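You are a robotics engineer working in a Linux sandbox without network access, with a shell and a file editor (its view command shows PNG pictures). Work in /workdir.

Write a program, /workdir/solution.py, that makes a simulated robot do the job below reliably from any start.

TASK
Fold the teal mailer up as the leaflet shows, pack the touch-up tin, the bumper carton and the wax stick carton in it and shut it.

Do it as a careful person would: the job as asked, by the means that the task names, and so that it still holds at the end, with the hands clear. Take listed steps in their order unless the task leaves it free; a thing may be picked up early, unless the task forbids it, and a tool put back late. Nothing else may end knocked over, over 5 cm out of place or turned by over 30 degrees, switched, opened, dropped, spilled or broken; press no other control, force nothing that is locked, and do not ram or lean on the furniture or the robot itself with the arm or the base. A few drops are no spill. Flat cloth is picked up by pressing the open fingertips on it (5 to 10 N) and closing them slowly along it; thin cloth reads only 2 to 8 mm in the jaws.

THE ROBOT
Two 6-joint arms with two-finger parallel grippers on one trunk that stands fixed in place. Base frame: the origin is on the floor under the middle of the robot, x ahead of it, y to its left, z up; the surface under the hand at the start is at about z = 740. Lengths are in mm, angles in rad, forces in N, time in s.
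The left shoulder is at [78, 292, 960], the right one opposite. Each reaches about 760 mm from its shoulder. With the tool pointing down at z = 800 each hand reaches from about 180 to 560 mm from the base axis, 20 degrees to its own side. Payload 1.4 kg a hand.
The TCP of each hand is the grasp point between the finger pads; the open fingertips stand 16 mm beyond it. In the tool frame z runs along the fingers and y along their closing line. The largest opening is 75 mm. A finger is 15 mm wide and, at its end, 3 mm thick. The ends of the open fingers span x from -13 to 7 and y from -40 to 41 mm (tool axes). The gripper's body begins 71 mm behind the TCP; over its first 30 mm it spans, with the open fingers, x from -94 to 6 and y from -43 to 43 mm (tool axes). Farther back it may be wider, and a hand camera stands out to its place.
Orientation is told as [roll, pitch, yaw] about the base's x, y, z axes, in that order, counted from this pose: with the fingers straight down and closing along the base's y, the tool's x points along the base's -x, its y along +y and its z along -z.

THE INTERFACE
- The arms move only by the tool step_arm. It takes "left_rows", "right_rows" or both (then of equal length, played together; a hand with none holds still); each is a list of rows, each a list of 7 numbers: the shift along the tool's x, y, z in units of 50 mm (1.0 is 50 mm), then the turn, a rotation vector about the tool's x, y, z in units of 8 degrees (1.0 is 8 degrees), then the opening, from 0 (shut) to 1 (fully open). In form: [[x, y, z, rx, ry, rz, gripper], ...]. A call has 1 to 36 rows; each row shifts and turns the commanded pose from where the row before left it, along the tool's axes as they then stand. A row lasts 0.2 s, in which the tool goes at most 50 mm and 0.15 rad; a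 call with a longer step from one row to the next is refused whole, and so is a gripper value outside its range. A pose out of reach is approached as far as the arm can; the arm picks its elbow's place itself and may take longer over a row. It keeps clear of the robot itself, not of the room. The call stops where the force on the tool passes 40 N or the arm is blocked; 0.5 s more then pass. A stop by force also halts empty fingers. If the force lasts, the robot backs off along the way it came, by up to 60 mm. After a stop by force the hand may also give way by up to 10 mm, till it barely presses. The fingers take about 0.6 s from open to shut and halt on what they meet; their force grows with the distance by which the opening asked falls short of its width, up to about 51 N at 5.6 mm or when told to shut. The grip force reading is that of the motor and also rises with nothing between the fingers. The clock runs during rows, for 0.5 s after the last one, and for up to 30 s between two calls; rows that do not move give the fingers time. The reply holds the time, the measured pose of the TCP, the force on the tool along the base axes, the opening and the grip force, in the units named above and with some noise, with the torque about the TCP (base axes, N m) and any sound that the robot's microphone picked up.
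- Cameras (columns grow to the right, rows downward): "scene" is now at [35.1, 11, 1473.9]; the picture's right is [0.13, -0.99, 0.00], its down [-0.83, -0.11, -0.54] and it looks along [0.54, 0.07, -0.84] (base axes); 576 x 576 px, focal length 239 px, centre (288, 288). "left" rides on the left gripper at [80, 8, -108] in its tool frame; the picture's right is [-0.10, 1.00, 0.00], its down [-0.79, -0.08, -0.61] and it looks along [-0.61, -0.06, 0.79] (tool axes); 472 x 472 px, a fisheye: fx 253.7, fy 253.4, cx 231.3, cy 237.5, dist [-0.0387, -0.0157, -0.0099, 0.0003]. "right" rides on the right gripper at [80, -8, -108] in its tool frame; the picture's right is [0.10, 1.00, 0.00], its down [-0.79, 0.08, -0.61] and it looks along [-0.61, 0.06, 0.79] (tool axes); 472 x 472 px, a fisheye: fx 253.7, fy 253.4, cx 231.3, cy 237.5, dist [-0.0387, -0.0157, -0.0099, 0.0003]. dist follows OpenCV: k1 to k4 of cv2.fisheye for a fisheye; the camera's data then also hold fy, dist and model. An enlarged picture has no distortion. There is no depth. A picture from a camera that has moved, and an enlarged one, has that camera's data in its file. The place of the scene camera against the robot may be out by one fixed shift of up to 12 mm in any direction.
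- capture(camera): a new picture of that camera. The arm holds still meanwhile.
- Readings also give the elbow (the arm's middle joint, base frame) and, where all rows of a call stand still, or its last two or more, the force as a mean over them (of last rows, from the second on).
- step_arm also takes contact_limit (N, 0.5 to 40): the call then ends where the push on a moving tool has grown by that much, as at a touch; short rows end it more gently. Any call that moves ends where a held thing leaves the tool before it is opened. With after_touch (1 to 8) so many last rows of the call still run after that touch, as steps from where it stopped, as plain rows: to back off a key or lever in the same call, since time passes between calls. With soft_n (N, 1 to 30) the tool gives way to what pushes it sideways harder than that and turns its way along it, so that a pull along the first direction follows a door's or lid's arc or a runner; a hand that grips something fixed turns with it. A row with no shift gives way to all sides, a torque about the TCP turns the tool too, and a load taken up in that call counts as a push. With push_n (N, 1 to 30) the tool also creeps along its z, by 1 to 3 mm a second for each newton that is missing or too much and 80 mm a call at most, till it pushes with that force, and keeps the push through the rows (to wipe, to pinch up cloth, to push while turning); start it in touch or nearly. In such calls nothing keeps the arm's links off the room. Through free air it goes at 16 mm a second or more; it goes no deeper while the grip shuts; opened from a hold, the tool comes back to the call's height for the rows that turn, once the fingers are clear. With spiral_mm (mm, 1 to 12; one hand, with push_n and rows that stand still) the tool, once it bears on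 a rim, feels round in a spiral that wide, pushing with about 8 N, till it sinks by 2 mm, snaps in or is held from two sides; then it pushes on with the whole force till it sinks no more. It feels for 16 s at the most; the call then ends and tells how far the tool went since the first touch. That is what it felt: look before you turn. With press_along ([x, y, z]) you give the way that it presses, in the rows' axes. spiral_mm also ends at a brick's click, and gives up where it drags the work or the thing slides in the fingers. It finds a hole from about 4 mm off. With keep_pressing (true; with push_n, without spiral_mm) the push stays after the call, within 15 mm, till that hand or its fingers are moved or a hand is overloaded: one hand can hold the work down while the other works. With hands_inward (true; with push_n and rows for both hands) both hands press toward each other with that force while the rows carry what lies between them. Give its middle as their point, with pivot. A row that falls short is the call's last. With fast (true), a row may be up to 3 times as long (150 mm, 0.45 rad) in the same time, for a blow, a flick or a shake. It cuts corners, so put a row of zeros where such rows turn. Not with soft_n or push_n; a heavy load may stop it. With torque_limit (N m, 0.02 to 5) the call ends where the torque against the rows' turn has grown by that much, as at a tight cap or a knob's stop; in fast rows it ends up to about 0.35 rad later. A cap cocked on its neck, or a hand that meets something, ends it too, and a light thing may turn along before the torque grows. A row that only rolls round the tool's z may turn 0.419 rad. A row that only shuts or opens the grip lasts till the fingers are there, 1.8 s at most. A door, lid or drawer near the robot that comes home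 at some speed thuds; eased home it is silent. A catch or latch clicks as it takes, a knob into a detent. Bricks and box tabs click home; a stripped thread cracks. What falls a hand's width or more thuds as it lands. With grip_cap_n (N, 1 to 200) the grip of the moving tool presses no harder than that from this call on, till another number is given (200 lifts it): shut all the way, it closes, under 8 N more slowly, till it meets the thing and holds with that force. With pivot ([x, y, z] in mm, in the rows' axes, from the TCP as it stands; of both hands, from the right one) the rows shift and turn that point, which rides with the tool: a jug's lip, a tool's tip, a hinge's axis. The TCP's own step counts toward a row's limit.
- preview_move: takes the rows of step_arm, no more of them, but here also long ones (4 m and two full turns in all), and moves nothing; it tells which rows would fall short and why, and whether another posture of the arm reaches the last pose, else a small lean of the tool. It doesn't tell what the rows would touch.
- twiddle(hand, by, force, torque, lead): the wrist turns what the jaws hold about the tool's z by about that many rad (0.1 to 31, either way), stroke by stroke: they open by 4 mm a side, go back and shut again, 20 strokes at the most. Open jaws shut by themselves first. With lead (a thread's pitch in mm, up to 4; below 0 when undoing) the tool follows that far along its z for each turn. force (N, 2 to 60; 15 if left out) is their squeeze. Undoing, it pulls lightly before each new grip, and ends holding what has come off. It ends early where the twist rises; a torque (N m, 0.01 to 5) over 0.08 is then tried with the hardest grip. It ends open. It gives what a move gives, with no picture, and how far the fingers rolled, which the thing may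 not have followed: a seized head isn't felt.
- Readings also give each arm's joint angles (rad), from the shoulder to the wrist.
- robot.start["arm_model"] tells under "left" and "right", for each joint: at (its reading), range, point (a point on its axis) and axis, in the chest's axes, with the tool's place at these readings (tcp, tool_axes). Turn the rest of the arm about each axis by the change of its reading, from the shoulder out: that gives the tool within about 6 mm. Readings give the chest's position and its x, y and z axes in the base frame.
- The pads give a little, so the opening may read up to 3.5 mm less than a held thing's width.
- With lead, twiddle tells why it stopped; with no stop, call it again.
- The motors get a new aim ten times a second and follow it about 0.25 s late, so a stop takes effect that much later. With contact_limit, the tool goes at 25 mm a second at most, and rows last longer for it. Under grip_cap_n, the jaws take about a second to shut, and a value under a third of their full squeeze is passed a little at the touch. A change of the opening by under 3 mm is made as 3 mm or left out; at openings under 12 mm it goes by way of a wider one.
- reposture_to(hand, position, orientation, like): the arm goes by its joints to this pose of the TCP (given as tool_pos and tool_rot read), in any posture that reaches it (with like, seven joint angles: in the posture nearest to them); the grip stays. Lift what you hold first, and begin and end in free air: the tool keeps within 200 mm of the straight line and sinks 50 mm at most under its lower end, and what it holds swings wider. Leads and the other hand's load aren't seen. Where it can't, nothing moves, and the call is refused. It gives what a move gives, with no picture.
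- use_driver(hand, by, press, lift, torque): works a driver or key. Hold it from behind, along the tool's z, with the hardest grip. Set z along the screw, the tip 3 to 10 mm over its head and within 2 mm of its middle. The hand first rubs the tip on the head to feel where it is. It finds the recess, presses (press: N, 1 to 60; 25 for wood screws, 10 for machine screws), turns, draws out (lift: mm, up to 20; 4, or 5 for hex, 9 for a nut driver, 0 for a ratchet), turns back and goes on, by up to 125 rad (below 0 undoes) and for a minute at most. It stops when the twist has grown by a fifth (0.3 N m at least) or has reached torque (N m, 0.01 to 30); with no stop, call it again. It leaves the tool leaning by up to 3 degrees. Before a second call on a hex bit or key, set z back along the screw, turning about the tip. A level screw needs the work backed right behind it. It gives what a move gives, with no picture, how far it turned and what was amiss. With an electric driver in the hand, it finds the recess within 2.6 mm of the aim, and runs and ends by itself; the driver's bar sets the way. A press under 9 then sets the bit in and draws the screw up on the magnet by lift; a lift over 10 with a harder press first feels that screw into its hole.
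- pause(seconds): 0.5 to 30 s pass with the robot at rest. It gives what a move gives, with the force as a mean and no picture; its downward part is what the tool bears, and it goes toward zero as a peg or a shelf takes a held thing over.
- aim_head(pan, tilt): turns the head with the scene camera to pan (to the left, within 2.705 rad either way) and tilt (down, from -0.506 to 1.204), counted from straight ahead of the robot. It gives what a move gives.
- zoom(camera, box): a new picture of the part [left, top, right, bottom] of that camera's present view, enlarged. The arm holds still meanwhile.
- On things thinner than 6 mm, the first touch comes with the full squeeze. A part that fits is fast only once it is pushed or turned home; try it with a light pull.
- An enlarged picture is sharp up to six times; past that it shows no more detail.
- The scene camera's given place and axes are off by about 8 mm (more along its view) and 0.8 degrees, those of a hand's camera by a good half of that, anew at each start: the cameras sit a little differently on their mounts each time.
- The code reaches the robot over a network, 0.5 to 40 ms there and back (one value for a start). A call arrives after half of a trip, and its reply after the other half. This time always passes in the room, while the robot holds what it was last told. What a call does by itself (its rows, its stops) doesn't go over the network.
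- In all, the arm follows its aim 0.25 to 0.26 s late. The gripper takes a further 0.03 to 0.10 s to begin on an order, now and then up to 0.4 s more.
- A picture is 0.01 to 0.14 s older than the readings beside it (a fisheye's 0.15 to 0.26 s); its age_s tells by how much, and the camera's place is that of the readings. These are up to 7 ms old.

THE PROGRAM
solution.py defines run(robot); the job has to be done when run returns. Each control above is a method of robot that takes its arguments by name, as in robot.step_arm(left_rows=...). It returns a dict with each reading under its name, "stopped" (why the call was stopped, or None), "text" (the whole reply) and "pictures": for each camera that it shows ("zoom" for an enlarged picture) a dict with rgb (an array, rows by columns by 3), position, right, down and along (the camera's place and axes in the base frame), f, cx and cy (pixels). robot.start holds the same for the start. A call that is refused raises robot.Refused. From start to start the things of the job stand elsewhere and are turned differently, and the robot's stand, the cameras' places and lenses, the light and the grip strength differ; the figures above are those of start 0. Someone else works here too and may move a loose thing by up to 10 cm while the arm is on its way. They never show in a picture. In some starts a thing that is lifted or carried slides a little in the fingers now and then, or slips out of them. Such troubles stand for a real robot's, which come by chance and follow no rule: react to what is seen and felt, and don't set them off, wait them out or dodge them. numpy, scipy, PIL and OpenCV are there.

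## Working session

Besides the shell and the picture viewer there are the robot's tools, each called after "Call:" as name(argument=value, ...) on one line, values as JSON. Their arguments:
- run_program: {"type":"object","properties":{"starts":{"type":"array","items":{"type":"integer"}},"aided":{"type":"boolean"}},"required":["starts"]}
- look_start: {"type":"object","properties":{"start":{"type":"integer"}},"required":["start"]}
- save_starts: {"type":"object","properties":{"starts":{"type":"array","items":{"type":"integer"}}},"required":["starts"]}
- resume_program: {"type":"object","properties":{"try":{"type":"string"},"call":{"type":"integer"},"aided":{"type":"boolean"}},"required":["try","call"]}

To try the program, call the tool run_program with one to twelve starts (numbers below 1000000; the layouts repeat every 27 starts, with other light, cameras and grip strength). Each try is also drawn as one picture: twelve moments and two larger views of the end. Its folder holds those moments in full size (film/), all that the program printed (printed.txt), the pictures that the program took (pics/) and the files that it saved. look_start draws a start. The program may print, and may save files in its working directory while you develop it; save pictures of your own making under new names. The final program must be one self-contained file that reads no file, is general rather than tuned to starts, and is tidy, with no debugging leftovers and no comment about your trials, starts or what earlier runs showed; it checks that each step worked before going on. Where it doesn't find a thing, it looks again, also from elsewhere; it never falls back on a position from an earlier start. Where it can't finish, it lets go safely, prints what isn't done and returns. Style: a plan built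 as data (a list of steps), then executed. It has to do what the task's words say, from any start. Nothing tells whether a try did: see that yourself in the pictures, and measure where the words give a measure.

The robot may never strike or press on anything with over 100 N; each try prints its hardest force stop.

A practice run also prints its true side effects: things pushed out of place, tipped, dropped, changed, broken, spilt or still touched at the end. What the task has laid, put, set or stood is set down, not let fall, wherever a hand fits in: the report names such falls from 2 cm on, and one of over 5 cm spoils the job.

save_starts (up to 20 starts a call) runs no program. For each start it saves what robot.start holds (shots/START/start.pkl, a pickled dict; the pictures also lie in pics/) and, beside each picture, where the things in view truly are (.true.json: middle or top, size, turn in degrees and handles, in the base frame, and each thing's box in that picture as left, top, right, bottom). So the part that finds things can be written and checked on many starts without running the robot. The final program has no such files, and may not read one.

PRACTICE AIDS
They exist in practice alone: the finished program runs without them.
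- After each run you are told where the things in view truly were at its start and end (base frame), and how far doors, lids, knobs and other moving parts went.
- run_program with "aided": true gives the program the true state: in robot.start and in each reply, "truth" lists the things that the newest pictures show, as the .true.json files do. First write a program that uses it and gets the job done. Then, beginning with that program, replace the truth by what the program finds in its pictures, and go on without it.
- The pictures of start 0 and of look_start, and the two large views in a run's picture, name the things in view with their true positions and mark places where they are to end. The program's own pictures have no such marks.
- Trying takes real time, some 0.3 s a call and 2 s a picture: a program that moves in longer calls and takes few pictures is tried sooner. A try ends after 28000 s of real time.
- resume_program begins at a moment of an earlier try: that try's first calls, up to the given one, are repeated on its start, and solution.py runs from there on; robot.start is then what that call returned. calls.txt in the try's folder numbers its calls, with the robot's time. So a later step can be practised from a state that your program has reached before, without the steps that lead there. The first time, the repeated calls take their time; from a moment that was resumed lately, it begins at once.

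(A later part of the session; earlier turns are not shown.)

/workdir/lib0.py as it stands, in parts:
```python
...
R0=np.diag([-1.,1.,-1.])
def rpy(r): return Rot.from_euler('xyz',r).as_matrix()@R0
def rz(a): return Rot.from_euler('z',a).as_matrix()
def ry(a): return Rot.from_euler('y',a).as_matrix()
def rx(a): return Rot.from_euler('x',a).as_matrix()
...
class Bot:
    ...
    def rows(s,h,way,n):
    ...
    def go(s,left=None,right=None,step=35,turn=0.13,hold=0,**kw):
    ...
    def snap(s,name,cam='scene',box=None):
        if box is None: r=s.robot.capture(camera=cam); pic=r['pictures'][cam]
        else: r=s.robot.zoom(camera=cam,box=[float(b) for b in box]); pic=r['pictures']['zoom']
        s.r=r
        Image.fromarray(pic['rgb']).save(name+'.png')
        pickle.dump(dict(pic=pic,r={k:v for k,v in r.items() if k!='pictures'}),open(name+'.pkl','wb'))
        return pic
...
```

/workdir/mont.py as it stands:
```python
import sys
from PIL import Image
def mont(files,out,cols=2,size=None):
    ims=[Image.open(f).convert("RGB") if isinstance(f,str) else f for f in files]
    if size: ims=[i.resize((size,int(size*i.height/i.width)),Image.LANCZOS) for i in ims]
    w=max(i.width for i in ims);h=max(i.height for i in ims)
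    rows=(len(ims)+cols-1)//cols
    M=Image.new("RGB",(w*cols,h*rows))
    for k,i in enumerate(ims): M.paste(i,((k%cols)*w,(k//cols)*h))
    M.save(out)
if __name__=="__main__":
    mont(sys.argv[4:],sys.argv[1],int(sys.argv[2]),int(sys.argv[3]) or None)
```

View /tmp/a.png

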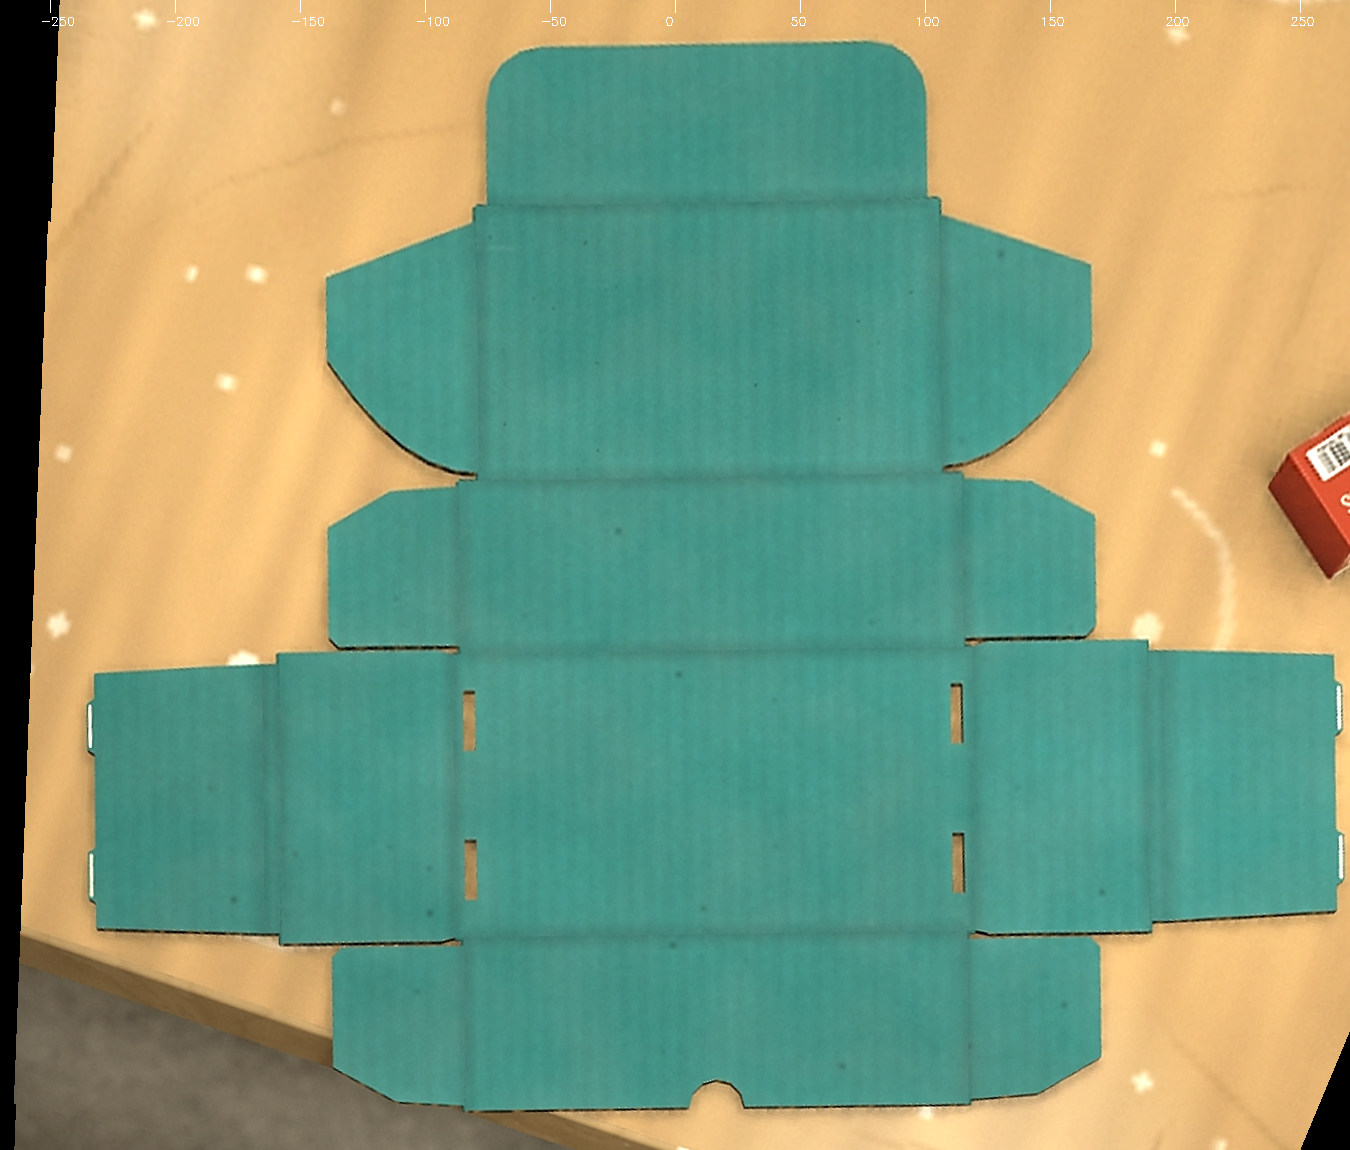

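```bash
cd /workdir
cat > e2.py <<'E'
def run(robot):
    b=Bot(robot); L=[]
    rng=np.random.default_rng(0)
    b.go(left=([230,400,1000],R0),hold=2)
    def rec(h): L.append((h,b.cmd[h],{k:v for k,v in b.r.items() if k not in('pictures','text')}))
    k=0
    for h,sg in(('right',-1),('left',1)):
        for i in range(10):
            P=np.array([rng.uniform(330,500),57+sg*rng.uniform(-20,200),rng.uniform(800,880)])
            R=rx(-sg*rng.uniform(-5,40)*D)@ry(rng.uniform(-30,15)*D)@rz(-sg*rng.uniform(-40,100)*D)@R0
            b.go(**{h:(P,R,1)},hold=2); rec(h)
            b.snap(f'c{k}',h); k+=1
            for j in range(4):
                d=rng.normal(0,8,3); w=Rot.from_rotvec(rng.normal(0,2*D,3)).as_matrix()
                b.go(**{h:(P+d,w@R,1)},hold=1); rec(h)
            b.snap(f'c{k}',h); k+=1
        b.go(**{h:([230,400*sg,1000],R0)},hold=2)
    pickle.dump(L,open('L.pkl','wb'))
E
cat lib0.py e2.py > solution.py
```

```text
(no output)
```

Call:
run_program(starts=[0])

```text
start 0: the program ran to its end; ended at 143 s after 143 calls; force stops 0; side effects: none; picture: runs/005_start0/film.png
truly, at the start (base frame, mm): teal mailer middle [440.0, 57.0, 741.0], turned -71.0 degrees; touch-up tin middle [645.0, 437.0, 751.0], turned 155.0 degrees; teal mailer inside top [444.0, 58.0, 743.0], turned -71.0 degrees; bumper carton middle [640.0, -152.0, 750.0], turned 142.0 degrees; wax stick carton middle [466.0, -243.0, 749.0], turned 179.0 degrees; teal mailer right front ear middle [397.0, -91.0, 741.0], turned to -0.0 degrees (shut 90.0, open 0.0); teal mailer front wall middle [355.0, 26.0, 741.0], turned to 0.0 degrees (shut 90.0, open 0.0); teal mailer left front ear middle [314.0, 145.0, 741.0], turned to -0.0 degrees (shut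 90.0, open 0.0); teal mailer right outer wall middle [486.0, -74.0, 741.0], turned to -0.0 degrees (shut 90.0, open 0.0); teal mailer right wall top middle [498.0, -109.0, 741.0], turned to 0.0 degrees (shut 90.0, open 0.0); teal mailer left wall top middle [382.0, 222.0, 741.0], turned to 0.0 degrees (shut 90.0, open 0.0); teal mailer left outer wall middle [394.0, 187.0, 741.0], turned to -0.0 degrees (shut 90.0, open 0.0); teal mailer left inner wall middle [369.0, 258.0, 741.0], turned to 0.0 degrees (shut 90.0, open 0.0); teal mailer right inner wall middle [511.0, -144.0, 741.0], turned to 0.0 degrees (shut 90.0, open 0.0); teal mailer left back ear middle [483.0, 204.0, 741.0], turned to 0.0 degrees (shut 90.0, open 0.0); teal mailer right back ear middle [566.0, -32.0, 741.0], turned to 0.0 degrees (shut 90.0, open 0.0)
truly, at the end (base frame, mm): teal mailer middle [440.0, 57.0, 741.0], turned -71.0 degrees; touch-up tin middle [645.0, 437.0, 751.0], turned 155.0 degrees; teal mailer inside top [444.0, 58.0, 743.0], turned -71.0 degrees; bumper carton middle [640.0, -152.0, 750.0], turned 142.0 degrees; wax stick carton middle [466.0, -243.0, 749.0], turned 179.0 degrees; teal mailer left inner wall middle [369.0, 258.0, 741.0], turned to 0.0 degrees (shut 90.0, open 0.0); teal mailer left wall top middle [382.0, 222.0, 741.0], turned to 0.0 degrees (shut 90.0, open 0.0); teal mailer left front ear middle [314.0, 145.0, 741.0], turned to -0.0 degrees (shut 90.0, open 0.0); teal mailer left outer wall middle [394.0, 187.0, 741.0], turned to -0.0 degrees (shut 90.0, open 0.0); teal mailer left back ear middle [483.0, 204.0, 741.0], turned to 0.0 degrees (shut 90.0, open 0.0); teal mailer right front ear middle [397.0, -91.0, 741.0], turned to -0.0 degrees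 (shut 90.0, open 0.0)
truly, parts that move: teal mailer right front ear turns from 90 (shut) to 0 (open) degrees: -0 at the start, -0 to -0 on the way, -0 at the end; teal mailer front wall turns from 90 (shut) to 0 (open) degrees: 0 at the start, 0 to 0 on the way, 0 at the end; teal mailer left front ear turns from 90 (shut) to 0 (open) degrees: -0 at the start, -0 to -0 on the way, -0 at the end; teal mailer right outer wall turns from 90 (shut) to 0 (open) degrees: -0 at the start, -0 to -0 on the way, -0 at the end; teal mailer right wall top turns from 90 (shut) to 0 (open) degrees: 0 at the start, 0 to 0 on the way, 0 at the end; teal mailer left wall top turns from 90 (shut) to 0 (open) degrees: 0 at the start, 0 to 0 on the way, 0 at the end; teal mailer left outer wall turns from 90 (shut) to 0 (open) degrees: -0 at the start, -0 to -0 on the way, -0 at the end; teal mailer left inner wall turns from 90 (shut) to 0 (open) degrees: 0 at the start, 0 to 0 on the way, 0 at the end
```

```bash
cd /workdir; ls runs
```

```text
002_start0
003_start0
004_start0
005_start0
```

```bash
cd /workdir; cat > kin.py <<'E'
import numpy as np
from scipy.spatial.transform import Rotation as Rot
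def rodr(a,t):
    K=np.array([[0,-a[2],a[1]],[a[2],0,-a[0]],[-a[1],a[0],0]])
    return np.eye(3)+np.sin(t)*K+(1-np.cos(t))*K@K
class Chain:
    def __init__(s,m,chest=(0,0,960)):
        s.keep=[i for i,r in enumerate(m['range']) if r[1]>r[0]]
        k=s.keep
        s.q0=np.array(m['at'])[k]; s.lim=np.array(m['range'])[k]
        s.pt=np.array(m['point'])[k]+chest; s.ax=np.array(m['axis'])[k]; s.ax/=np.linalg.norm(s.ax,axis=1)[:,None]
        s.tcp=np.array(m['tcp'])+chest; s.R=Rot.from_matrix(np.array(m['tool_axes']).T).as_matrix()
    def fk(s,q,full=False):
        R=np.eye(3); t=np.zeros(3); A=[];P=[]
        for a,p,d in zip(s.ax,s.pt,q-s.q0):
            A.append(R@a); P.append(R@p+t)
            r=rodr(a,d); t=t+R@(p-r@p); R=R@r
        p=R@s.tcp+t; A=np.array(A); P=np.array(P)
        if full: return p,R@s.R,np.vstack([np.cross(A,p-P).T,A.T]),P
        return p,R@s.R
    def ik(s,p,R,q,n=30,clip=True):
        q=np.array(q,float)
        for i in range(n):
            p1,R1,J,_=s.fk(q,True)
            e=np.r_[p-p1,200*Rot.from_matrix(R@R1.T).as_rotvec()]
            if np.linalg.norm(e)<0.01: break
            J=J*np.array([1,1,1,200,200,200])[:,None]
            d=np.linalg.solve(J.T@J+4*np.eye(6),J.T@e); d*=min(1,0.4/np.abs(d).max())
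            q=q+d
            if clip: q=np.clip(q,s.lim[:,0],s.lim[:,1])
        return q,np.linalg.norm(e)
E
cat > an1.py <<'E'
from lib0 import *
from kin import *
np.set_printoptions(precision=1,suppress=True,linewidth=160)
st=pickle.load(open('shots/0/start.pkl','rb')); L=pickle.load(open('runs/005_start0/L.pkl','rb'))
C={h:Chain(st['arm_model'][h]) for h in('left','right')}
prev=None; E=[];rows=[]
for h,(cp,cR),r in L:
    c=C[h]; q=np.array(r[h+'_joint angles'])[c.keep]
    p,R=c.fk(q); pm=np.array(r[h+'_tool_pos']); Rm=rpy(r[h+'_tool_rot'])
    E.append(np.r_[p-pm,Rot.from_matrix(R@Rm.T).as_rotvec()/D])
    qc,e=c.ik(cp,cR,q); qm,_=c.ik(pm,Rm,q)
    if prev is not None and prev[0]==h: rows.append((h,(qc-prev[2])*1e3,(qm-prev[1])*1e3,(qc-qm)*1e3,e))
    prev=(h,qm,qc)
E=np.array(E); print(E.mean(0),E.std(0),np.abs(E).max(0))
for r in rows[:22]: print(r[1].round(0),r[2].round(0),r[3].round(0),round(r[4],1))
for h in C:
  for j in range(6):
    x=np.array([[r[2][j],r[3][j]] for r in rows if r[0]==h and r[4]<0.1])
    o=[]
    for m in (x[:,0]>3,x[:,0]<-3): o+=[x[m,1].mean(),x[m,1].std()]
    print(h,j,np.array(o))
E
python3 an1.py
```

```text
[-0. -0. -0. -0. -0.  0.] [0.3 0.3 0.3 0.1 0.1 0.1] [0.8 0.7 0.9 0.1 0.2 0.1]
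[ 11.  33. -33.  -8.  45.  16.] [  1.   3. -21.  15.   2. -15.] [  44.   99.    3. -163.   41. -277.] 36.3
[  19.  173. -348.  166.  -20.   29.] [  42. -180.  451. -224.  -11.   19.] [  21.  452. -797.  227.   33. -267.] 12.6
[-27.   1. -51.   0. -43. -57.] [-31.  -1. -50. -14. -24. -30.] [  25.  454. -798.  241.   13. -293.] 18.0
[  0.  26. -15.   0.  52.  12.] [  -0.   52. -142.   97.    4.   -5.] [  26.  429. -670.  144.   62. -277.] 27.2
[-274. -721. 1401. -986. -373. 1288.] [ -245.  -628.  1221. -1101.  -218.  1300.] [  -3.  336. -491.  259.  -93. -288.] 0.0
[ -7. -52.  85. -78. -46. -51.] [  0. -48.  65. -74.  -1. -17.] [ -10.  332. -470.  255. -138. -321.] 0.0
[   3.  170. -320.  270.   11.  -20.] [ -24.   79. -191.  166.  -36.  -31.] [  17.  423. -600.  358.  -90. -310.] 0.0
[ 21. -34.  49. -65.  68.  51.] [12. -1.  0.  9. 46. 17.] [  26.  390. -551.  284.  -68. -276.] 0.0
[   0. -160.  320. -248.  -21.   60.] [  32.  -87.  206. -169.   18.   74.] [  -6.  316. -436.  205. -107. -291.] 0.0
[ 272.  -57.   64.  -68.  301. -660.] [ 307.   35. -159.   92.  330. -616.] [ -42.  225. -214.   45. -136. -334.] 0.0
[  15.   90. -197.  163.   45.  -30.] [  -2.   87. -185.  152.   17.  -45.] [ -25.  227. -225.   57. -108. -320.] 0.0
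[-20. -97. 139. -81. -17. -25.] [ -2. -46. 101. -27.   0. -11.] [ -42.  177. -188.    3. -125. -333.] 0.0
[ 41.  48. -23. -37.  28. 111.] [ 31.  10. -13. -27.  30.  75.] [ -32.  215. -198.   -7. -128. -297.] 0.0
[ -23.  -93.  167. -128.  -89.  -90.] [  -0.  -50.  144. -142.  -24.  -51.] [ -55.  172. -175.    8. -192. -335.] 0.0
[-219. -777.  832. -267. -187. -727.] [  99. -917.  749. -138.   73. -538.] [-373.  312.  -92. -121. -452. -525.] 0.0
[-12.  46. -19.  30.  -5. -59.] [-11.  24.  11.   1. -12. -42.] [-375.  335. -122.  -93. -445. -541.] 0.0
[  8. -88.  12.  36.  27.   3.] [ 20. -50.  -2.  83.  30.  -5.] [-388.  297. -108. -141. -449. -533.] 0.0
[ 55.  -5.  71. -96.   6.  90.] [ 85.  17.  20. -61.  46.  75.] [-418.  275.  -57. -176. -489. -519.] 0.0
[-121.   37. -119.  128. -128.  -98.] [-169.  -61.   -0.   21. -141.  -96.] [-370.  373. -175.  -69. -476. -521.] 0.0
[  -67.  1462. -2061.  1272.   205.  1489.] [ -505.  1340. -1449.   948.  -300.  1185.] [  68.  495. -788.  255.   30. -217.] 38.9
[ 27. -11.  23.   7.  46.  22.] [ 29.  -3.  38. -18.  19.  34.] [  66.  487. -802.  281.   57. -228.] 33.4
[-22.  23. -23. -17. -94. -65.] [ -26.   85. -177.   93.  -67.  -48.] [  70.  425. -649.  171.   30. -245.] 44.9
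left 0 [ 6.6  3.4 -5.8  3.9]
left 1 [ 19.6   7.8 -26.5   4.6]
left 2 [ 11.6   7.  -17.5   6.7]
left 3 [ 11.    9.9 -15.4   8. ]
left 4 [ 13.3   3.2 -18.5   3.8]
left 5 [ 13.4   3.5 -12.9   2.8]
right 0 [-91.7 152.8 -59.4 146.6]
right 1 [349.7 113.5 334.7 122.8]
right 2 [-441.   305.9 -440.8  223.7]
right 3 [193.  193.8 192.5 222.9]
right 4 [-145.8  170.  -174.6  160.7]
right 5 [-326.9   83.5 -371.9   93.6]
```

```bash
cd /workdir; cat runs/005_start0/printed.txt | head; python3 -c "
from lib0 import *
L=pickle.load(open('runs/005_start0/L.pkl','rb'))
for h,(cp,cR),r in L[:7]: print(cp.round(0),Rot.from_matrix(cR@R0).as_euler('xyz').round(2),r[h+'_tool_pos'],r[h+'_tool_rot'],r[h+'_joint angles'],r['stopped'],r['clock'])
print(L[0][2].keys())
for h,(cp,cR),r in L[50:100:5]: print(cp.round(0),Rot.from_matrix(cR@R0).as_euler('xyz').round(2),r[h+'_tool_pos'],r[h+'_tool_rot'],r[h+'_joint angles'],r['stopped'],r['clock'])
"; head -8 runs/005_start0/calls.txt
```

```text
[438.  18. 803.] [0.11 0.08 1.53] [418.1, -8.1, 837.3] [0.056, 0.061, 1.189] [0.719, 1.229, 0.0, 0.482, 1.511, 1.548, -0.469] None 4.9
[449.  25. 798.] [0.09 0.12 1.53] [419.1, -8.0, 840.9] [0.054, 0.058, 1.205] [0.719, 1.237, 0.0, 0.449, 1.532, 1.55, -0.485] None 5.7
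[420.  16. 793.] [0.09 0.1  1.52] [381.9, -13.1, 818.9] [0.084, 0.096, 1.229] [0.761, 1.056, 0.0, 0.901, 1.307, 1.539, -0.464] None 6.6
[442.  26. 802.] [0.09 0.03 1.54] [401.8, -9.7, 827.4] [0.077, 0.025, 1.225] [0.73, 1.056, 0.0, 0.85, 1.293, 1.515, -0.497] None 7.7
[446.  18. 797.] [0.1  0.11 1.54] [406.9, -6.3, 838.6] [0.077, 0.032, 1.23] [0.73, 1.105, 0.0, 0.714, 1.386, 1.518, -0.501] None 8.6
[447.  -9. 811.] [ 0.48 -0.13  0.  ] [396.7, -38.4, 835.0] [0.499, -0.126, -0.286] [0.485, 0.482, 0.0, 1.927, 0.291, 1.302, 0.799] None 12.2
[442. -10. 817.] [ 0.53 -0.17  0.05] [395.0, -39.6, 841.0] [0.537, -0.175, -0.276] [0.485, 0.433, 0.0, 1.991, 0.216, 1.299, 0.782] None 13.4
dict_keys(['stopped', 'clock', 'left_tool_pos', 'left_tool_rot', 'left_wrist_force', 'left_torque', 'left_finger_gap', 'left_gripper_force', 'left_joint angles', 'left_elbow', 'right_tool_pos', 'right_tool_rot', 'right_wrist_force', 'right_torque', 'right_finger_gap', 'right_gripper_force', 'right_joint angles', 'right_elbow', 'right hand out of reach, approached as far as the arm can', "right joints allow a turn about the tool's z of", 'chest position', 'chest axes', 'head pan, tilt'])
[470. 154. 865.] [-0.73 -0.    0.37] [466.2, 160.3, 865.7] [-0.707, -0.007, 0.375] [0.058, 0.564, 0.0, 1.749, 0.48, 0.942, 0.545] None 77.7
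[480. 211. 845.] [-0.12 -0.01  0.67] [479.2, 213.5, 849.3] [-0.14, -0.021, 0.665] [0.098, 0.696, 0.0, 1.412, 0.92, 1.484, 0.768] None 83.8
[429.  79. 878.] [ 0.05 -0.16 -0.27] [427.3, 77.5, 883.4] [0.031, -0.174, -0.251] [0.546, 0.67, 0.0, 1.297, 1.016, 1.651, 0.291] None 90.2
[457.  56. 834.] [ 0.37 -0.22 -1.59] [457.0, 62.5, 824.4] [0.349, -0.188, -1.561] [0.637, 0.621, 0.0, 1.686, 0.445, 1.637, -0.902] None 97.1
[444. 204. 809.] [-0.16 -0.42 -0.73] [448.9, 206.4, 803.9] [-0.136, -0.415, -0.74] [0.152, 0.557, 0.0, 1.845, 0.463, 1.23, -0.567] None 103.3
[489. 122. 813.] [-0.45  0.45  0.42] [488.2, 121.5, 817.5] [-0.448, 0.414, 0.398] [0.147, 1.147, 0.0, 0.895, 1.203, 0.979, 0.609] None 110.4
[425. 122. 850.] [-0.38 -0.25  0.06] [425.0, 122.5, 845.6] [-0.384, -0.218, 0.068] [0.3, 0.475, 0.0, 1.831, 0.496, 1.292, 0.375] None 116.7
[405. 207. 840.] [ 0.15 -0.26 -0.72] [404.8, 208.5, 834.8] [0.124, -0.244, -0.693] [0.316, 0.368, 0.0, 1.983, 0.518, 1.597, -0.365] None 122.8
[427. 235. 836.] [-0.28 -0.24  0.2 ] [420.5, 237.1, 838.2] [-0.253, -0.239, 0.182] [0.059, 0.387, 0.0, 1.958, 0.504, 1.381, 0.237] None 129.1
[443. 182. 807.] [-0.17 -0.33 -1.23] [443.6, 188.3, 811.9] [-0.155, -0.328, -1.213] [0.225, 0.672, 0.0, 1.597, 0.826, 1.213, -1.005] None 136.4
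1 2.3 s step_arm
2 4.9 s step_arm
3 4.9 s capture
4 5.7 s step_arm
5 6.6 s step_arm
6 7.7 s step_arm
7 8.6 s step_arm
8 8.6 s capture
```

```bash
cd /workdir; cat > vis0.py <<'E'
import numpy as np, cv2
from scipy.spatial.transform import Rotation as Rot
from scipy.ndimage import map_coordinates
HALF=[(0,-114.5),(6,-116),(10,-120),(11,-125.3),(100.5,-125.3),(100.5,-123.5),(129,-121.5),(153,-107),(153,-64),(149.5,-60.3),(101,-60.3),(101,-57),(106,-57),(110,-58),(174,-58),(174,-54),(247.5,-51),
(247.5,51),(174,54),(174,58),(110,58),(106,57),(101,57),(101,60.3),(149.5,60.3),(153,64),(153,107),(129,121.5),(100.5,123.5),(100.5,125.3),(93,125.5),(93,128),(100,128.5),(110,132),(120,137.5),(130,146),(140,156.5),(152.5,173),(152.5,207.5),(93,229),(93,235),(88,235),(88,276),(86,285.5),(81,292.5),(74,296.5),(66,298),(0,298)]
def outline():
    return np.array(HALF+[(-u,v) for u,v in HALF[::-1]][1:-1],float)
def samples(step=5):
    P=[];N=[]
    polys=[outline()]+[np.array([(su*95,sv*18),(su*100,sv*18),(su*100,sv*42),(su*95,sv*42)],float) for su in(1,-1) for sv in(1,-1)]
    for k,o in enumerate(polys):
        area=np.sum(o[:,0]*np.roll(o[:,1],-1)-o[:,1]*np.roll(o[:,0],-1))
        for a,b in zip(o,np.roll(o,-1,0)):
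            L=np.linalg.norm(b-a)
            if L<8: continue
            t=(b-a)/L; n=np.array([t[1],-t[0]])*np.sign(area)*(1 if k==0 else -1)
            m=max(1,int((L-4)/step))
            for s in (np.arange(m)+.5)/m*(L-4)+2:
                p=a+t*s
                if k>0 or(abs(abs(p[1])-59)<3 and 100<abs(p[0])<157): continue
                if abs(p[0])>246 and 16<abs(p[1])<44: continue
                P.append(p);N.append(n)
    return np.array(P),np.array(N)
class Cam:
    def __init__(s,pic):
        s.pic=pic; s.p=np.array(pic['position'],float)
        s.R=Rot.from_matrix(np.array([pic['right'],pic['down'],pic['along']],float).T).as_matrix()
        s.f=np.array([pic['f'],pic.get('fy',pic['f'])]); s.c=np.array([pic['cx'],pic['cy']]); s.k=pic.get('dist')
    def pix(s,X):
        if s.k is None: return s.c+s.f*X[...,:2]/np.maximum(X[...,2:],1)
        r=np.linalg.norm(X[...,:2],axis=-1,keepdims=True)+1e-9; t=np.arctan2(r,X[...,2:]); k=s.k; t2=np.minimum(t,1.3)**2
        return s.c+s.f*X[...,:2]/r*t*(1+t2*(k[0]+t2*(k[1]+t2*(k[2]+t2*k[3]))))
    def proj(s,P): return s.pix((P-s.p)@s.R)
def teal(rgb):
    x=cv2.GaussianBlur(rgb.astype(np.float32),(0,0),0.7)
    return (x[...,1]-x[...,0])/(x[...,1]+x[...,0]+12),x
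def fit(cam,Rm,tm,off=0.5,dbg=None):
    """Rm,tm: mailer -> camera"""
    T,x=teal(cam.pic['rgb']); P,N=samples(); P=np.c_[P,np.zeros(len(P))]; N=np.c_[N,np.zeros(len(P))]
    G=x[...,1]-x[...,0]; H,W=T.shape
    for w in (24,16,10,6,4,3,3):
        q=cam.pix(P@Rm.T+tm); t=cam.pix((P+np.c_[-N[:,1],N[:,0],N[:,2]])@Rm.T+tm)-q; n=np.c_[t[:,1],-t[:,0]]; n/=np.linalg.norm(n,axis=1)[:,None]
        n*=np.sign(np.sum(n*(cam.pix((P+N)@Rm.T+tm)-q),1))[:,None]
        s=np.arange(-w-3,w+3.01,.5); S=q[:,None]+s[None,:,None]*n[:,None]-off
        g=map_coordinates(G,[S[...,1],S[...,0]],order=1,cval=0); tt=map_coordinates(T,[S[...,1],S[...,0]],order=1,cval=0)
        i=np.arange(6,len(s)-6); ins=tt[:,i-6]; out=tt[:,i+6]
        sc=(g[:,i-1]-g[:,i+1])*((ins>0.12)&(out<-0.06))
        j=sc.argmax(1); ar=np.arange(len(j)); ok=sc[ar,j]>3; k=i[j]
        mid=(g[ar,k-6]+g[ar,k+6])/2
        d=s[k]+(g[ar,k]-mid)/np.maximum(sc[ar,j],1e-3); ok&=np.abs(d-s[k])<2
        tgt=q+d[:,None]*n
        for it in range(4):
            X=P@Rm.T+tm; q=cam.pix(X); r=np.sum((tgt-q)*n,1)
            J=np.stack([np.sum((cam.pix(X+e*.1)-q)*n,1)/.1 for e in np.eye(3)],1); J=np.c_[J,np.cross(X,J)]
            wt=ok/(1+(r/(w/5))**2)
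            dx=np.linalg.solve(J.T@(J*wt[:,None])+np.diag([1e-3]*3+[10]*3),J.T@(r*wt))
            dR=Rot.from_rotvec(dx[3:]).as_matrix(); Rm=dR@Rm; tm=dR@tm+dx[:3]
    scale=np.abs(np.sum((cam.pix((P+N)@Rm.T+tm)-q)*n,1))
    return Rm,tm,ok,r,scale,tgt
E
cat > an2.py <<'E'
from lib0 import *
from vis0 import *
np.set_printoptions(precision=1,suppress=True,linewidth=160)
RM=rz(-70.6*D); TM=np.array([440,57,742.7]); out=[]; RES=[]
for k in range(40):
    d=pickle.load(open(f'runs/005_start0/c{k}.pkl','rb')); h='right' if k<20 else 'left'
    cam=Cam(d['pic']); Rm,tm,ok,r,sc,tgt=fit(cam,cam.R.T@RM,cam.R.T@(TM-cam.p))
    Rc=RM@Rm.T; pc=TM-Rc@tm
    p=np.array(d['r'][h+'_tool_pos']); R=rpy(d['r'][h+'_tool_rot']); tip=p+16*R[:,2]
    tt=pc+Rc@cam.R.T@(tip-cam.p)
    print(k,ok.sum(),np.median(np.abs(r[ok])).round(2),'dtip',tt-tip,'dR',Rot.from_matrix(Rc@cam.R.T).as_rotvec()/D,'dcam',pc-cam.p, np.array(d['r'][h+'_joint angles']))
    out.append((h,d['r'],Rc,pc,cam.R,cam.p,ok.sum())); RES.append(np.where(ok,r/sc,np.nan))
pickle.dump((out,RES),open('/tmp/cal.pkl','wb'))
E
python3 an2.py
```

```text
Traceback (most recent call last):
  File "/workdir/an2.py", line 9, in <module>
    p=np.array(d['r'][h+'_tool_pos']); R=rpy(d['r'][h+'_tool_rot']); tip=p+16*R[:,2]
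               ~~~~~~^^^^^^^^^^^^^^^
KeyError: 'right_tool_pos'
```

```bash
cd /workdir; python3 -c "
import pickle; print(pickle.load(open('runs/005_start0/c0.pkl','rb'))['r'])"
sed -i "s|^for k in range(40):|L=pickle.load(open('runs/005_start0/L.pkl','rb'))\nfor k in range(40):|; s|    cam=Cam(d\['pic'\]);|    d['r']=L[5*(k//2)+4*(k%2)][2]; cam=Cam(d['pic']);|" an2.py; python3 an2.py
```

```text
{'stopped': None, 'text': 'taken', 'taken': ''}
0 183 0.14 dtip [10.9  4.  -3.3] dR [-0.5 -2.6 -0.5] dcam [ 4.6  5.3 -3.4] [ 0.7  1.2  0.   0.5  1.5  1.5 -0.5]
1 193 0.12 dtip [ 7.8  6.1 -1.7] dR [-0.4 -2.1  2.3] dcam [ 6.2  6.5 -1.6] [ 0.7  1.1  0.   0.7  1.4  1.5 -0.5]
2 228 0.12 dtip [ 0.2 -1.6 -5.7] dR [-2.1 -1.3  2.3] dcam [-0.4 -2.3 -6.7] [0.5 0.5 0.  1.9 0.3 1.3 0.8]
3 214 0.11 dtip [ -6.5  -7.9 -11.1] dR [-3.2  0.8  2.2] dcam [-3.7 -7.  -7.5] [0.5 0.4 0.  2.  0.2 1.3 0.8]
4 242 0.13 dtip [ 4.1 -2.4 -3.3] dR [-2.1 -1.1  1.3] dcam [ 4.5 -2.2 -2.4] [0.8 0.5 0.  1.8 0.3 1.7 0.2]
5 228 0.13 dtip [ -0.5  -9.7 -10.5] dR [-4.   0.1  0.8] dcam [ 0.8 -6.2 -4.6] [0.8 0.5 0.  1.9 0.3 1.7 0.2]
6 250 0.11 dtip [ 3.6 -1.6  0. ] dR [-2.2 -1.6  0.6] dcam [ 3.9 -1.   2.7] [ 0.9 -0.5  0.   2.6  0.1  1.8 -0.3]
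7 248 0.11 dtip [ 5.6 -2.7  1. ] dR [-2.3 -2.3 -0.5] dcam [ 3.  -0.5  3. ] [ 0.9 -0.5  0.   2.7  0.2  1.7 -0.4]
8 178 0.07 dtip [ 2.8 -0.6 -3.9] dR [-1.2 -1.2  2.7] dcam [-0.1 -0.9 -5.3] [0.4 0.8 0.  1.2 1.1 1.4 0.8]
9 179 0.09 dtip [-1.5  1.9 -3.1] dR [-0.9 -0.2  2.2] dcam [-2.   1.6 -3.3] [0.4 0.8 0.  1.2 1.1 1.4 0.8]
10 230 0.13 dtip [ 3.2 -2.9 -3.9] dR [-2.5 -0.8  0.7] dcam [ 4.  -2.4 -0.6] [ 0.7  0.3  0.   2.1  0.   1.6 -0.2]
11 229 0.13 dtip [-2.9 -7.8 -9.4] dR [-4.   1.   1.1] dcam [-0.4 -7.5 -0.2] [ 0.7  0.3  0.   2.2 -0.1  1.7 -0.3]
12 178 0.13 dtip [ 3.4 -0.3 -4.3] dR [-1.4 -1.4  2.3] dcam [ 3.6 -0.1 -4. ] [0.4 0.6 0.  1.6 0.9 1.3 0. ]
13 184 0.13 dtip [ 7.1  3.3 -2.3] dR [-0.7 -2.3  1.9] dcam [ 5.   2.7 -3.9] [ 0.4  0.6  0.   1.6  0.9  1.3 -0. ]
14 232 0.12 dtip [ 1.4  0.3 -2.3] dR [-2.  -1.6  1.5] dcam [3.6 1.4 1.6] [ 0.4  0.   0.   2.3  0.4  1.  -0.7]
15 238 0.13 dtip [-1.3 -2.3 -2.6] dR [-2.1 -0.8  1.9] dcam [ 2.4 -1.4  1.6] [ 0.5 -0.   0.   2.5  0.2  1.1 -0.7]
16 199 0.09 dtip [ 3.2  0.3 -3.7] dR [-0.8 -1.   2.7] dcam [ 1.5 -1.  -4.7] [0.5 0.6 0.  1.4 1.2 1.5 0.5]
17 195 0.1 dtip [ 2.4  0.5 -1. ] dR [-1.  -0.6  2.5] dcam [ 1.2 -0.2 -1.7] [0.5 0.6 0.  1.4 1.2 1.5 0.6]
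18 235 0.09 dtip [ 1.   1.4 -4.1] dR [-1.5 -1.3  1.7] dcam [ 2.4  1.3 -2.9] [ 0.1  0.6  0.   1.7  0.8  0.8 -0.2]
19 229 0.09 dtip [-3.1  0.6 -7.9] dR [-1.4  0.1  1.7] dcam [ 0.3  0.4 -4.9] [ 0.1  0.6  0.   1.7  0.8  0.8 -0.2]
20 139 0.12 dtip [ 0.8  2.6 -3.6] dR [ 2.1  0.2 -1.7] dcam [ 2.6  2.5 -1.4] [0.1 0.6 0.  1.7 0.5 0.9 0.5]
21 132 0.11 dtip [ 1.4 -0.6 -3.8] dR [ 1.9  0.1 -1.6] dcam [ 3.1 -0.5 -1.8] [0.1 0.6 0.  1.7 0.5 0.9 0.5]
22 152 0.17 dtip [ 0.5  3.5 -0.3] dR [ 1.   1.  -2.3] dcam [1.4 4.5 0.6] [0.1 0.7 0.  1.4 0.9 1.5 0.8]
23 151 0.11 dtip [ 1.3  4.3 -1.1] dR [ 1.4  1.  -1.9] dcam [ 2.1  4.  -0.7] [0.1 0.7 0.  1.4 0.9 1.5 0.8]
24 165 0.13 dtip [1.8 4.  0.2] dR [ 2.1  0.4 -1.8] dcam [3.4 3.1 1.8] [0.5 0.7 0.  1.3 1.  1.7 0.3]
25 170 0.13 dtip [-1.2  5.9 -2.8] dR [ 3.2  1.2 -2.4] dcam [2.2 3.8 0.6] [0.6 0.7 0.  1.4 0.9 1.7 0.2]
26 102 0.1 dtip [ 2.8  3.5 -2.8] dR [ 2.6 -0.3 -1.1] dcam [ 4.1 -0.5  1.4] [ 0.6  0.6  0.   1.7  0.4  1.6 -0.9]
27 101 0.1 dtip [5.2 2.6 1.8] dR [ 2.3 -1.2 -1.5] dcam [ 5.9 -0.2  5. ] [ 0.7  0.6  0.   1.6  0.4  1.7 -0.9]
28 158 0.13 dtip [ 0.9  1.7 -2. ] dR [ 2.3 -0.2 -1.8] dcam [3.8 0.7 1.9] [ 0.2  0.6  0.   1.8  0.5  1.2 -0.6]
29 170 0.13 dtip [ 4.2  1.  -0.2] dR [ 1.7 -0.8 -2. ] dcam [6.3 1.1 1.5] [ 0.2  0.5  0.   1.8  0.6  1.3 -0.5]
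30 91 0.17 dtip [ 1.5 -0.8 -2.9] dR [ 1.3 -0.6 -2.9] dcam [ 2.4 -1.1 -2.4] [0.1 1.1 0.  0.9 1.2 1.  0.6]
31 108 0.16 dtip [-6.4  3.7 -7.2] dR [ 1.1  1.8 -2.9] dcam [-0.2  3.2 -5.2] [0.2 1.1 0.  1.1 1.1 1.  0.7]
32 163 0.14 dtip [ 1.  4. -3.] dR [ 2.2  0.4 -1.5] dcam [ 2.8  3.2 -0.5] [0.3 0.5 0.  1.8 0.5 1.3 0.4]
33 164 0.12 dtip [-0.8  4.1 -5. ] dR [ 2.2  1.  -1.3] dcam [ 1.7  3.4 -1.4] [0.3 0.4 0.  1.9 0.4 1.3 0.4]
34 162 0.17 dtip [ 0.8  2.9 -1.2] dR [ 2.   0.5 -1.5] dcam [3.4 1.6 1.8] [ 0.3  0.4  0.   2.   0.5  1.6 -0.4]
35 150 0.17 dtip [-1.3  1.4 -0.6] dR [ 2.1  0.9 -2.3] dcam [2.6 1.1 2.9] [ 0.3  0.3  0.   2.   0.5  1.6 -0.4]
36 181 0.13 dtip [-0.4  1.5 -0.6] dR [ 2.1  0.9 -2.2] dcam [1.8 2.2 1.8] [0.1 0.4 0.  2.  0.5 1.4 0.2]
37 182 0.11 dtip [-0.1  1.5 -1. ] dR [ 2.1  0.7 -2.6] dcam [1.9 3.2 1.1] [0.1 0.4 0.  1.9 0.5 1.4 0.3]
38 184 0.17 dtip [ 1.5  2.2 -0.2] dR [ 1.6 -0.4 -1.6] dcam [4.  0.1 2.9] [ 0.2  0.7  0.   1.6  0.8  1.2 -1. ]
39 167 0.17 dtip [ 1.   0.6 -0.7] dR [ 1.6 -0.4 -1.7] dcam [ 3.8 -1.6  2.6] [ 0.2  0.7  0.   1.6  0.8  1.2 -1.1]
```

```bash
cd /workdir; cat > an3.py <<'E'
from lib0 import *
from kin import *
np.set_printoptions(precision=0,suppress=True,linewidth=160)
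st=pickle.load(open('shots/0/start.pkl','rb')); L=pickle.load(open('runs/005_start0/L.pkl','rb'))
C={h:Chain(st['arm_model'][h]) for h in('left','right')}
out,RES=pickle.load(open('/tmp/cal.pkl','rb'))
for k,(h,r,Rc,pc,R0c,p0c,n) in enumerate(out):
    c=C[h]; p=np.array(r[h+'_tool_pos']); R=rpy(r[h+'_tool_rot']); q=np.array(r[h+'_joint angles'])[c.keep]
    dR=Rc@R0c.T; qt,_=c.ik(pc+dR@(p-p0c),dR@R,q); qm,_=c.ik(p,R,q)
    i=5*(k//2)+4*(k%2); qp=np.array(L[i-1][2][h+'_joint angles'])[c.keep]
    print(k,(qt-qm)*1e3,'last',np.clip((q-qp)*1e3,-99,99))
from vis0 import *
P,N=samples(); R=np.nanmedian(np.array(RES),0)
np.set_printoptions(precision=1)
seg=None
for i in range(len(P)):
    if seg is None or np.abs(N[i]-N[seg]).max()>1e-6 or np.linalg.norm(P[i]-P[i-1])>9:
        if seg is not None and P[seg][0]>=0: print(P[seg],P[i-1],R[seg].round(1),np.nanmean(R[seg:i]).round(1),R[i-1].round(1),end=' | ')
        seg=i
E
python3 an3.py 2>/dev/null
```

```text
0 [   3.  114. -223.   17.   35.   15.] last [ 99.  99. -99. -13.  99. -99.]
1 [ 13.  31. -57.   4.  31. -25.] last [  0.  49. -99.  93.   3.  -4.]
2 [ 10.  14. -11.   7.  27. -46.] last [-99. -99.  99. -99. -99.  99.]
3 [  3.  21. -10.  41.  21. -51.] last [ 33. -87.  99. -99.  19.  75.]
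4 [  3.  18. -15.   7.  25. -36.] last [ 99.  33. -99.  91.  99. -99.]
5 [  4.  31. -16.  36.  35. -31.] last [  0. -48.  99. -99. -24. -52.]
6 [ 10.  16.  -7.  -0.  31. -34.] last [ 99. -99.  99. -99.  73. -99.]
7 [ 19.  17.  -5. -10.  59. -22.] last [-99. -61.  -2.  23. -99. -96.]
8 [ 10.  14. -18.  -2.  27. -36.] last [-99.  99. -99.  99. -99.  99.]
9 [ 14.  15. -17.  10.  17. -24.] last [-28.   2.   8. -35.  37. -33.]
10 [  3.  18. -13.  10.  23. -36.] last [ 99. -99.  99. -99.  99. -99.]
11 [  1.  16. -15.  54.  14. -41.] last [ 27.  -2.  99. -99.  56.  -7.]
12 [ 14.  12.  -9.  -7.  31. -30.] last [-99.  99. -99.  99. -99.  99.]
13 [ 15.   7. -11. -22.  26. -20.] last [-22.  26. -87.  99.   1. -45.]
14 [ 22.   4.  -4.   0.  37. -23.] last [-23. -99.  99. -99. -99. -99.]
15 [ 14.   5.  -5.  19.  25. -38.] last [ 73. -89.  99. -99.  99.  99.]
16 [ 11.  14. -12.  -7.  23. -34.] last [ 45.  99. -99.  99.  99.  99.]
17 [ 12.  17. -26.  11.  23. -31.] last [-24.  -1.  32. -19.   3.   4.]
18 [ 16.   4.  -6.  -5.  28. -21.] last [-99. -27.  99. -99. -99. -99.]
19 [ 14.  19.  -9.  11.  23. -23.] last [ -3. -23.  73. -49.   0. -16.]
20 [  5.  21. -42.  51.  26. -42.] last [ 99.  99. -99. -99. -99.  99.]
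21 [ 12.  23. -42.  43.  25. -34.] last [-5. -1.  0. 10.  0. -7.]
22 [ -0.  28. -50.  44.  12. -41.] last [ 35.  99. -99.  99.  99.  99.]
23 [  0.  29. -49.  41.  19. -36.] last [  7.   2. -23.  21.  -9. -18.]
24 [  3.  24. -39.  37.  23. -33.] last [ 99.   3. -99.  93.  99. -99.]
25 [  7.  33. -39.  49.  31. -40.] last [  0.  -5.  99. -86. -35.  18.]
26 [  4.  21. -22.  20.  31. -29.] last [ 80. -46.  99. -99. -35. -99.]
27 [  2.  10. -18.  14.  29. -41.] last [ 42.  30. -96.  16.   0.  34.]
28 [ 13.  11. -18.  20.  34. -30.] last [-99. -70.  99.  46. -99.  99.]
29 [ 10.  10. -19.   9.  24. -34.] last [  3.   4. -77.  74.  37.  35.]
30 [  12.   52. -103.   68.   27.  -42.] last [-10.  99. -99.  99. -99.  99.]
31 [  4.  54. -73.  82.  20. -52.] last [ 38. -99.  99. -99.  43.  96.]
32 [  4.  21. -33.  39.  25. -33.] last [ 99. -99.  99. -99.  99. -99.]
33 [  3.  25. -29.  40.  21. -31.] last [  7. -34.  54. -14.  44. -37.]
34 [  7.  17. -18.  20.  24. -26.] last [  0. -12.  53.  80.  99. -99.]
35 [ 12.  15. -17.  27.  21. -34.] last [ -5. -38.  29. -54.  37.  28.]
36 [ 13.  17. -32.  39.  27. -35.] last [-99.  43. -33. -30. -99.  99.]
37 [ 12.  18. -34.  39.  24. -44.] last [  1.   0.   0. -12.   0.  99.]
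38 [  8.   7. -14.  15.  28. -22.] last [ 99.  99. -99.  99. -99. -99.]
39 [ 12.   7. -13.  13.  28. -19.] last [  2.   0.   2.  -4.   0. -32.]
[  15.5 -125.3] [  96.  -125.3] 0.0 0.1 0.1 | [ 105.6 -123.1] [ 123.9 -121.9] 0.1 0.0 0.1 | [ 133.3 -118.9] [ 148.7 -109.6] -0.1 0.1 0.4 | [ 153.  -102.2] [153.  -68.8] 0.1 0.1 0.2 | [159.5 -58. ] [169.5 -58. ] -0.1 -0.1 -0.1 | [178.7 -53.8] [242.8 -51.2] 0.1 -0.2 -0.5 | [247.5 -46.4] [247.5 -46.4] -0.4 -0.4 -0.4 | [247.5 -15.5] [247.5  15.5] -0.3 -0.4 -0.3 | [247.5  46.4] [247.5  46.4] -0.5 -0.5 -0.5 | [242.8  51.2] [178.7  53.8] -0.4 -0.1 -0.2 | [169.5  58. ] [159.5  58. ] 0.2 0.2 0.1 | [153.   68.8] [153.  102.2] 0.0 -0.0 0.0 | [148.7 109.6] [133.3 118.9] 0.5 0.3 0.0 | [123.9 121.9] [105.6 123.1] 0.1 -0.1 -0.3 | [105.  130.2] [105.  130.2] -1.1 -1.1 -1.1 | [115.  134.8] [115.  134.8] -1.3 -1.3 -1.3 | [125.  141.8] [125.  141.8] -1.0 -1.0 -1.0 | [133.2 149.3] [136.8 153.2] -0.8 -0.8 -0.8 | [142.9 160.3] [149.6 169.2] -0.8 -0.9 -1.1 | [152.5 177.5] [152.5 203. ] -0.4 -0.1 -0.0 | [148.1 209.1] [ 97.4 227.4] 0.1 0.0 -0.3 | [ 88.  239.6] [ 88.  271.4] -0.1 -0.2 -0.1 | [ 87.  280.8] [ 87.  280.8] -0.6 -0.6 -0.6 | [ 83.5 289. ] [ 83.5 289. ] -0.6 -0.6 -0.6 | [ 77.5 294.5] [ 77.5 294.5] -0.1 -0.1 -0.1 | [ 70.  297.2] [ 70.  297.2] -0.2 -0.2 -0.2 | [ 61.4 298. ] [  4.6 298. ] 0.1 0.1 0.3 | 
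```

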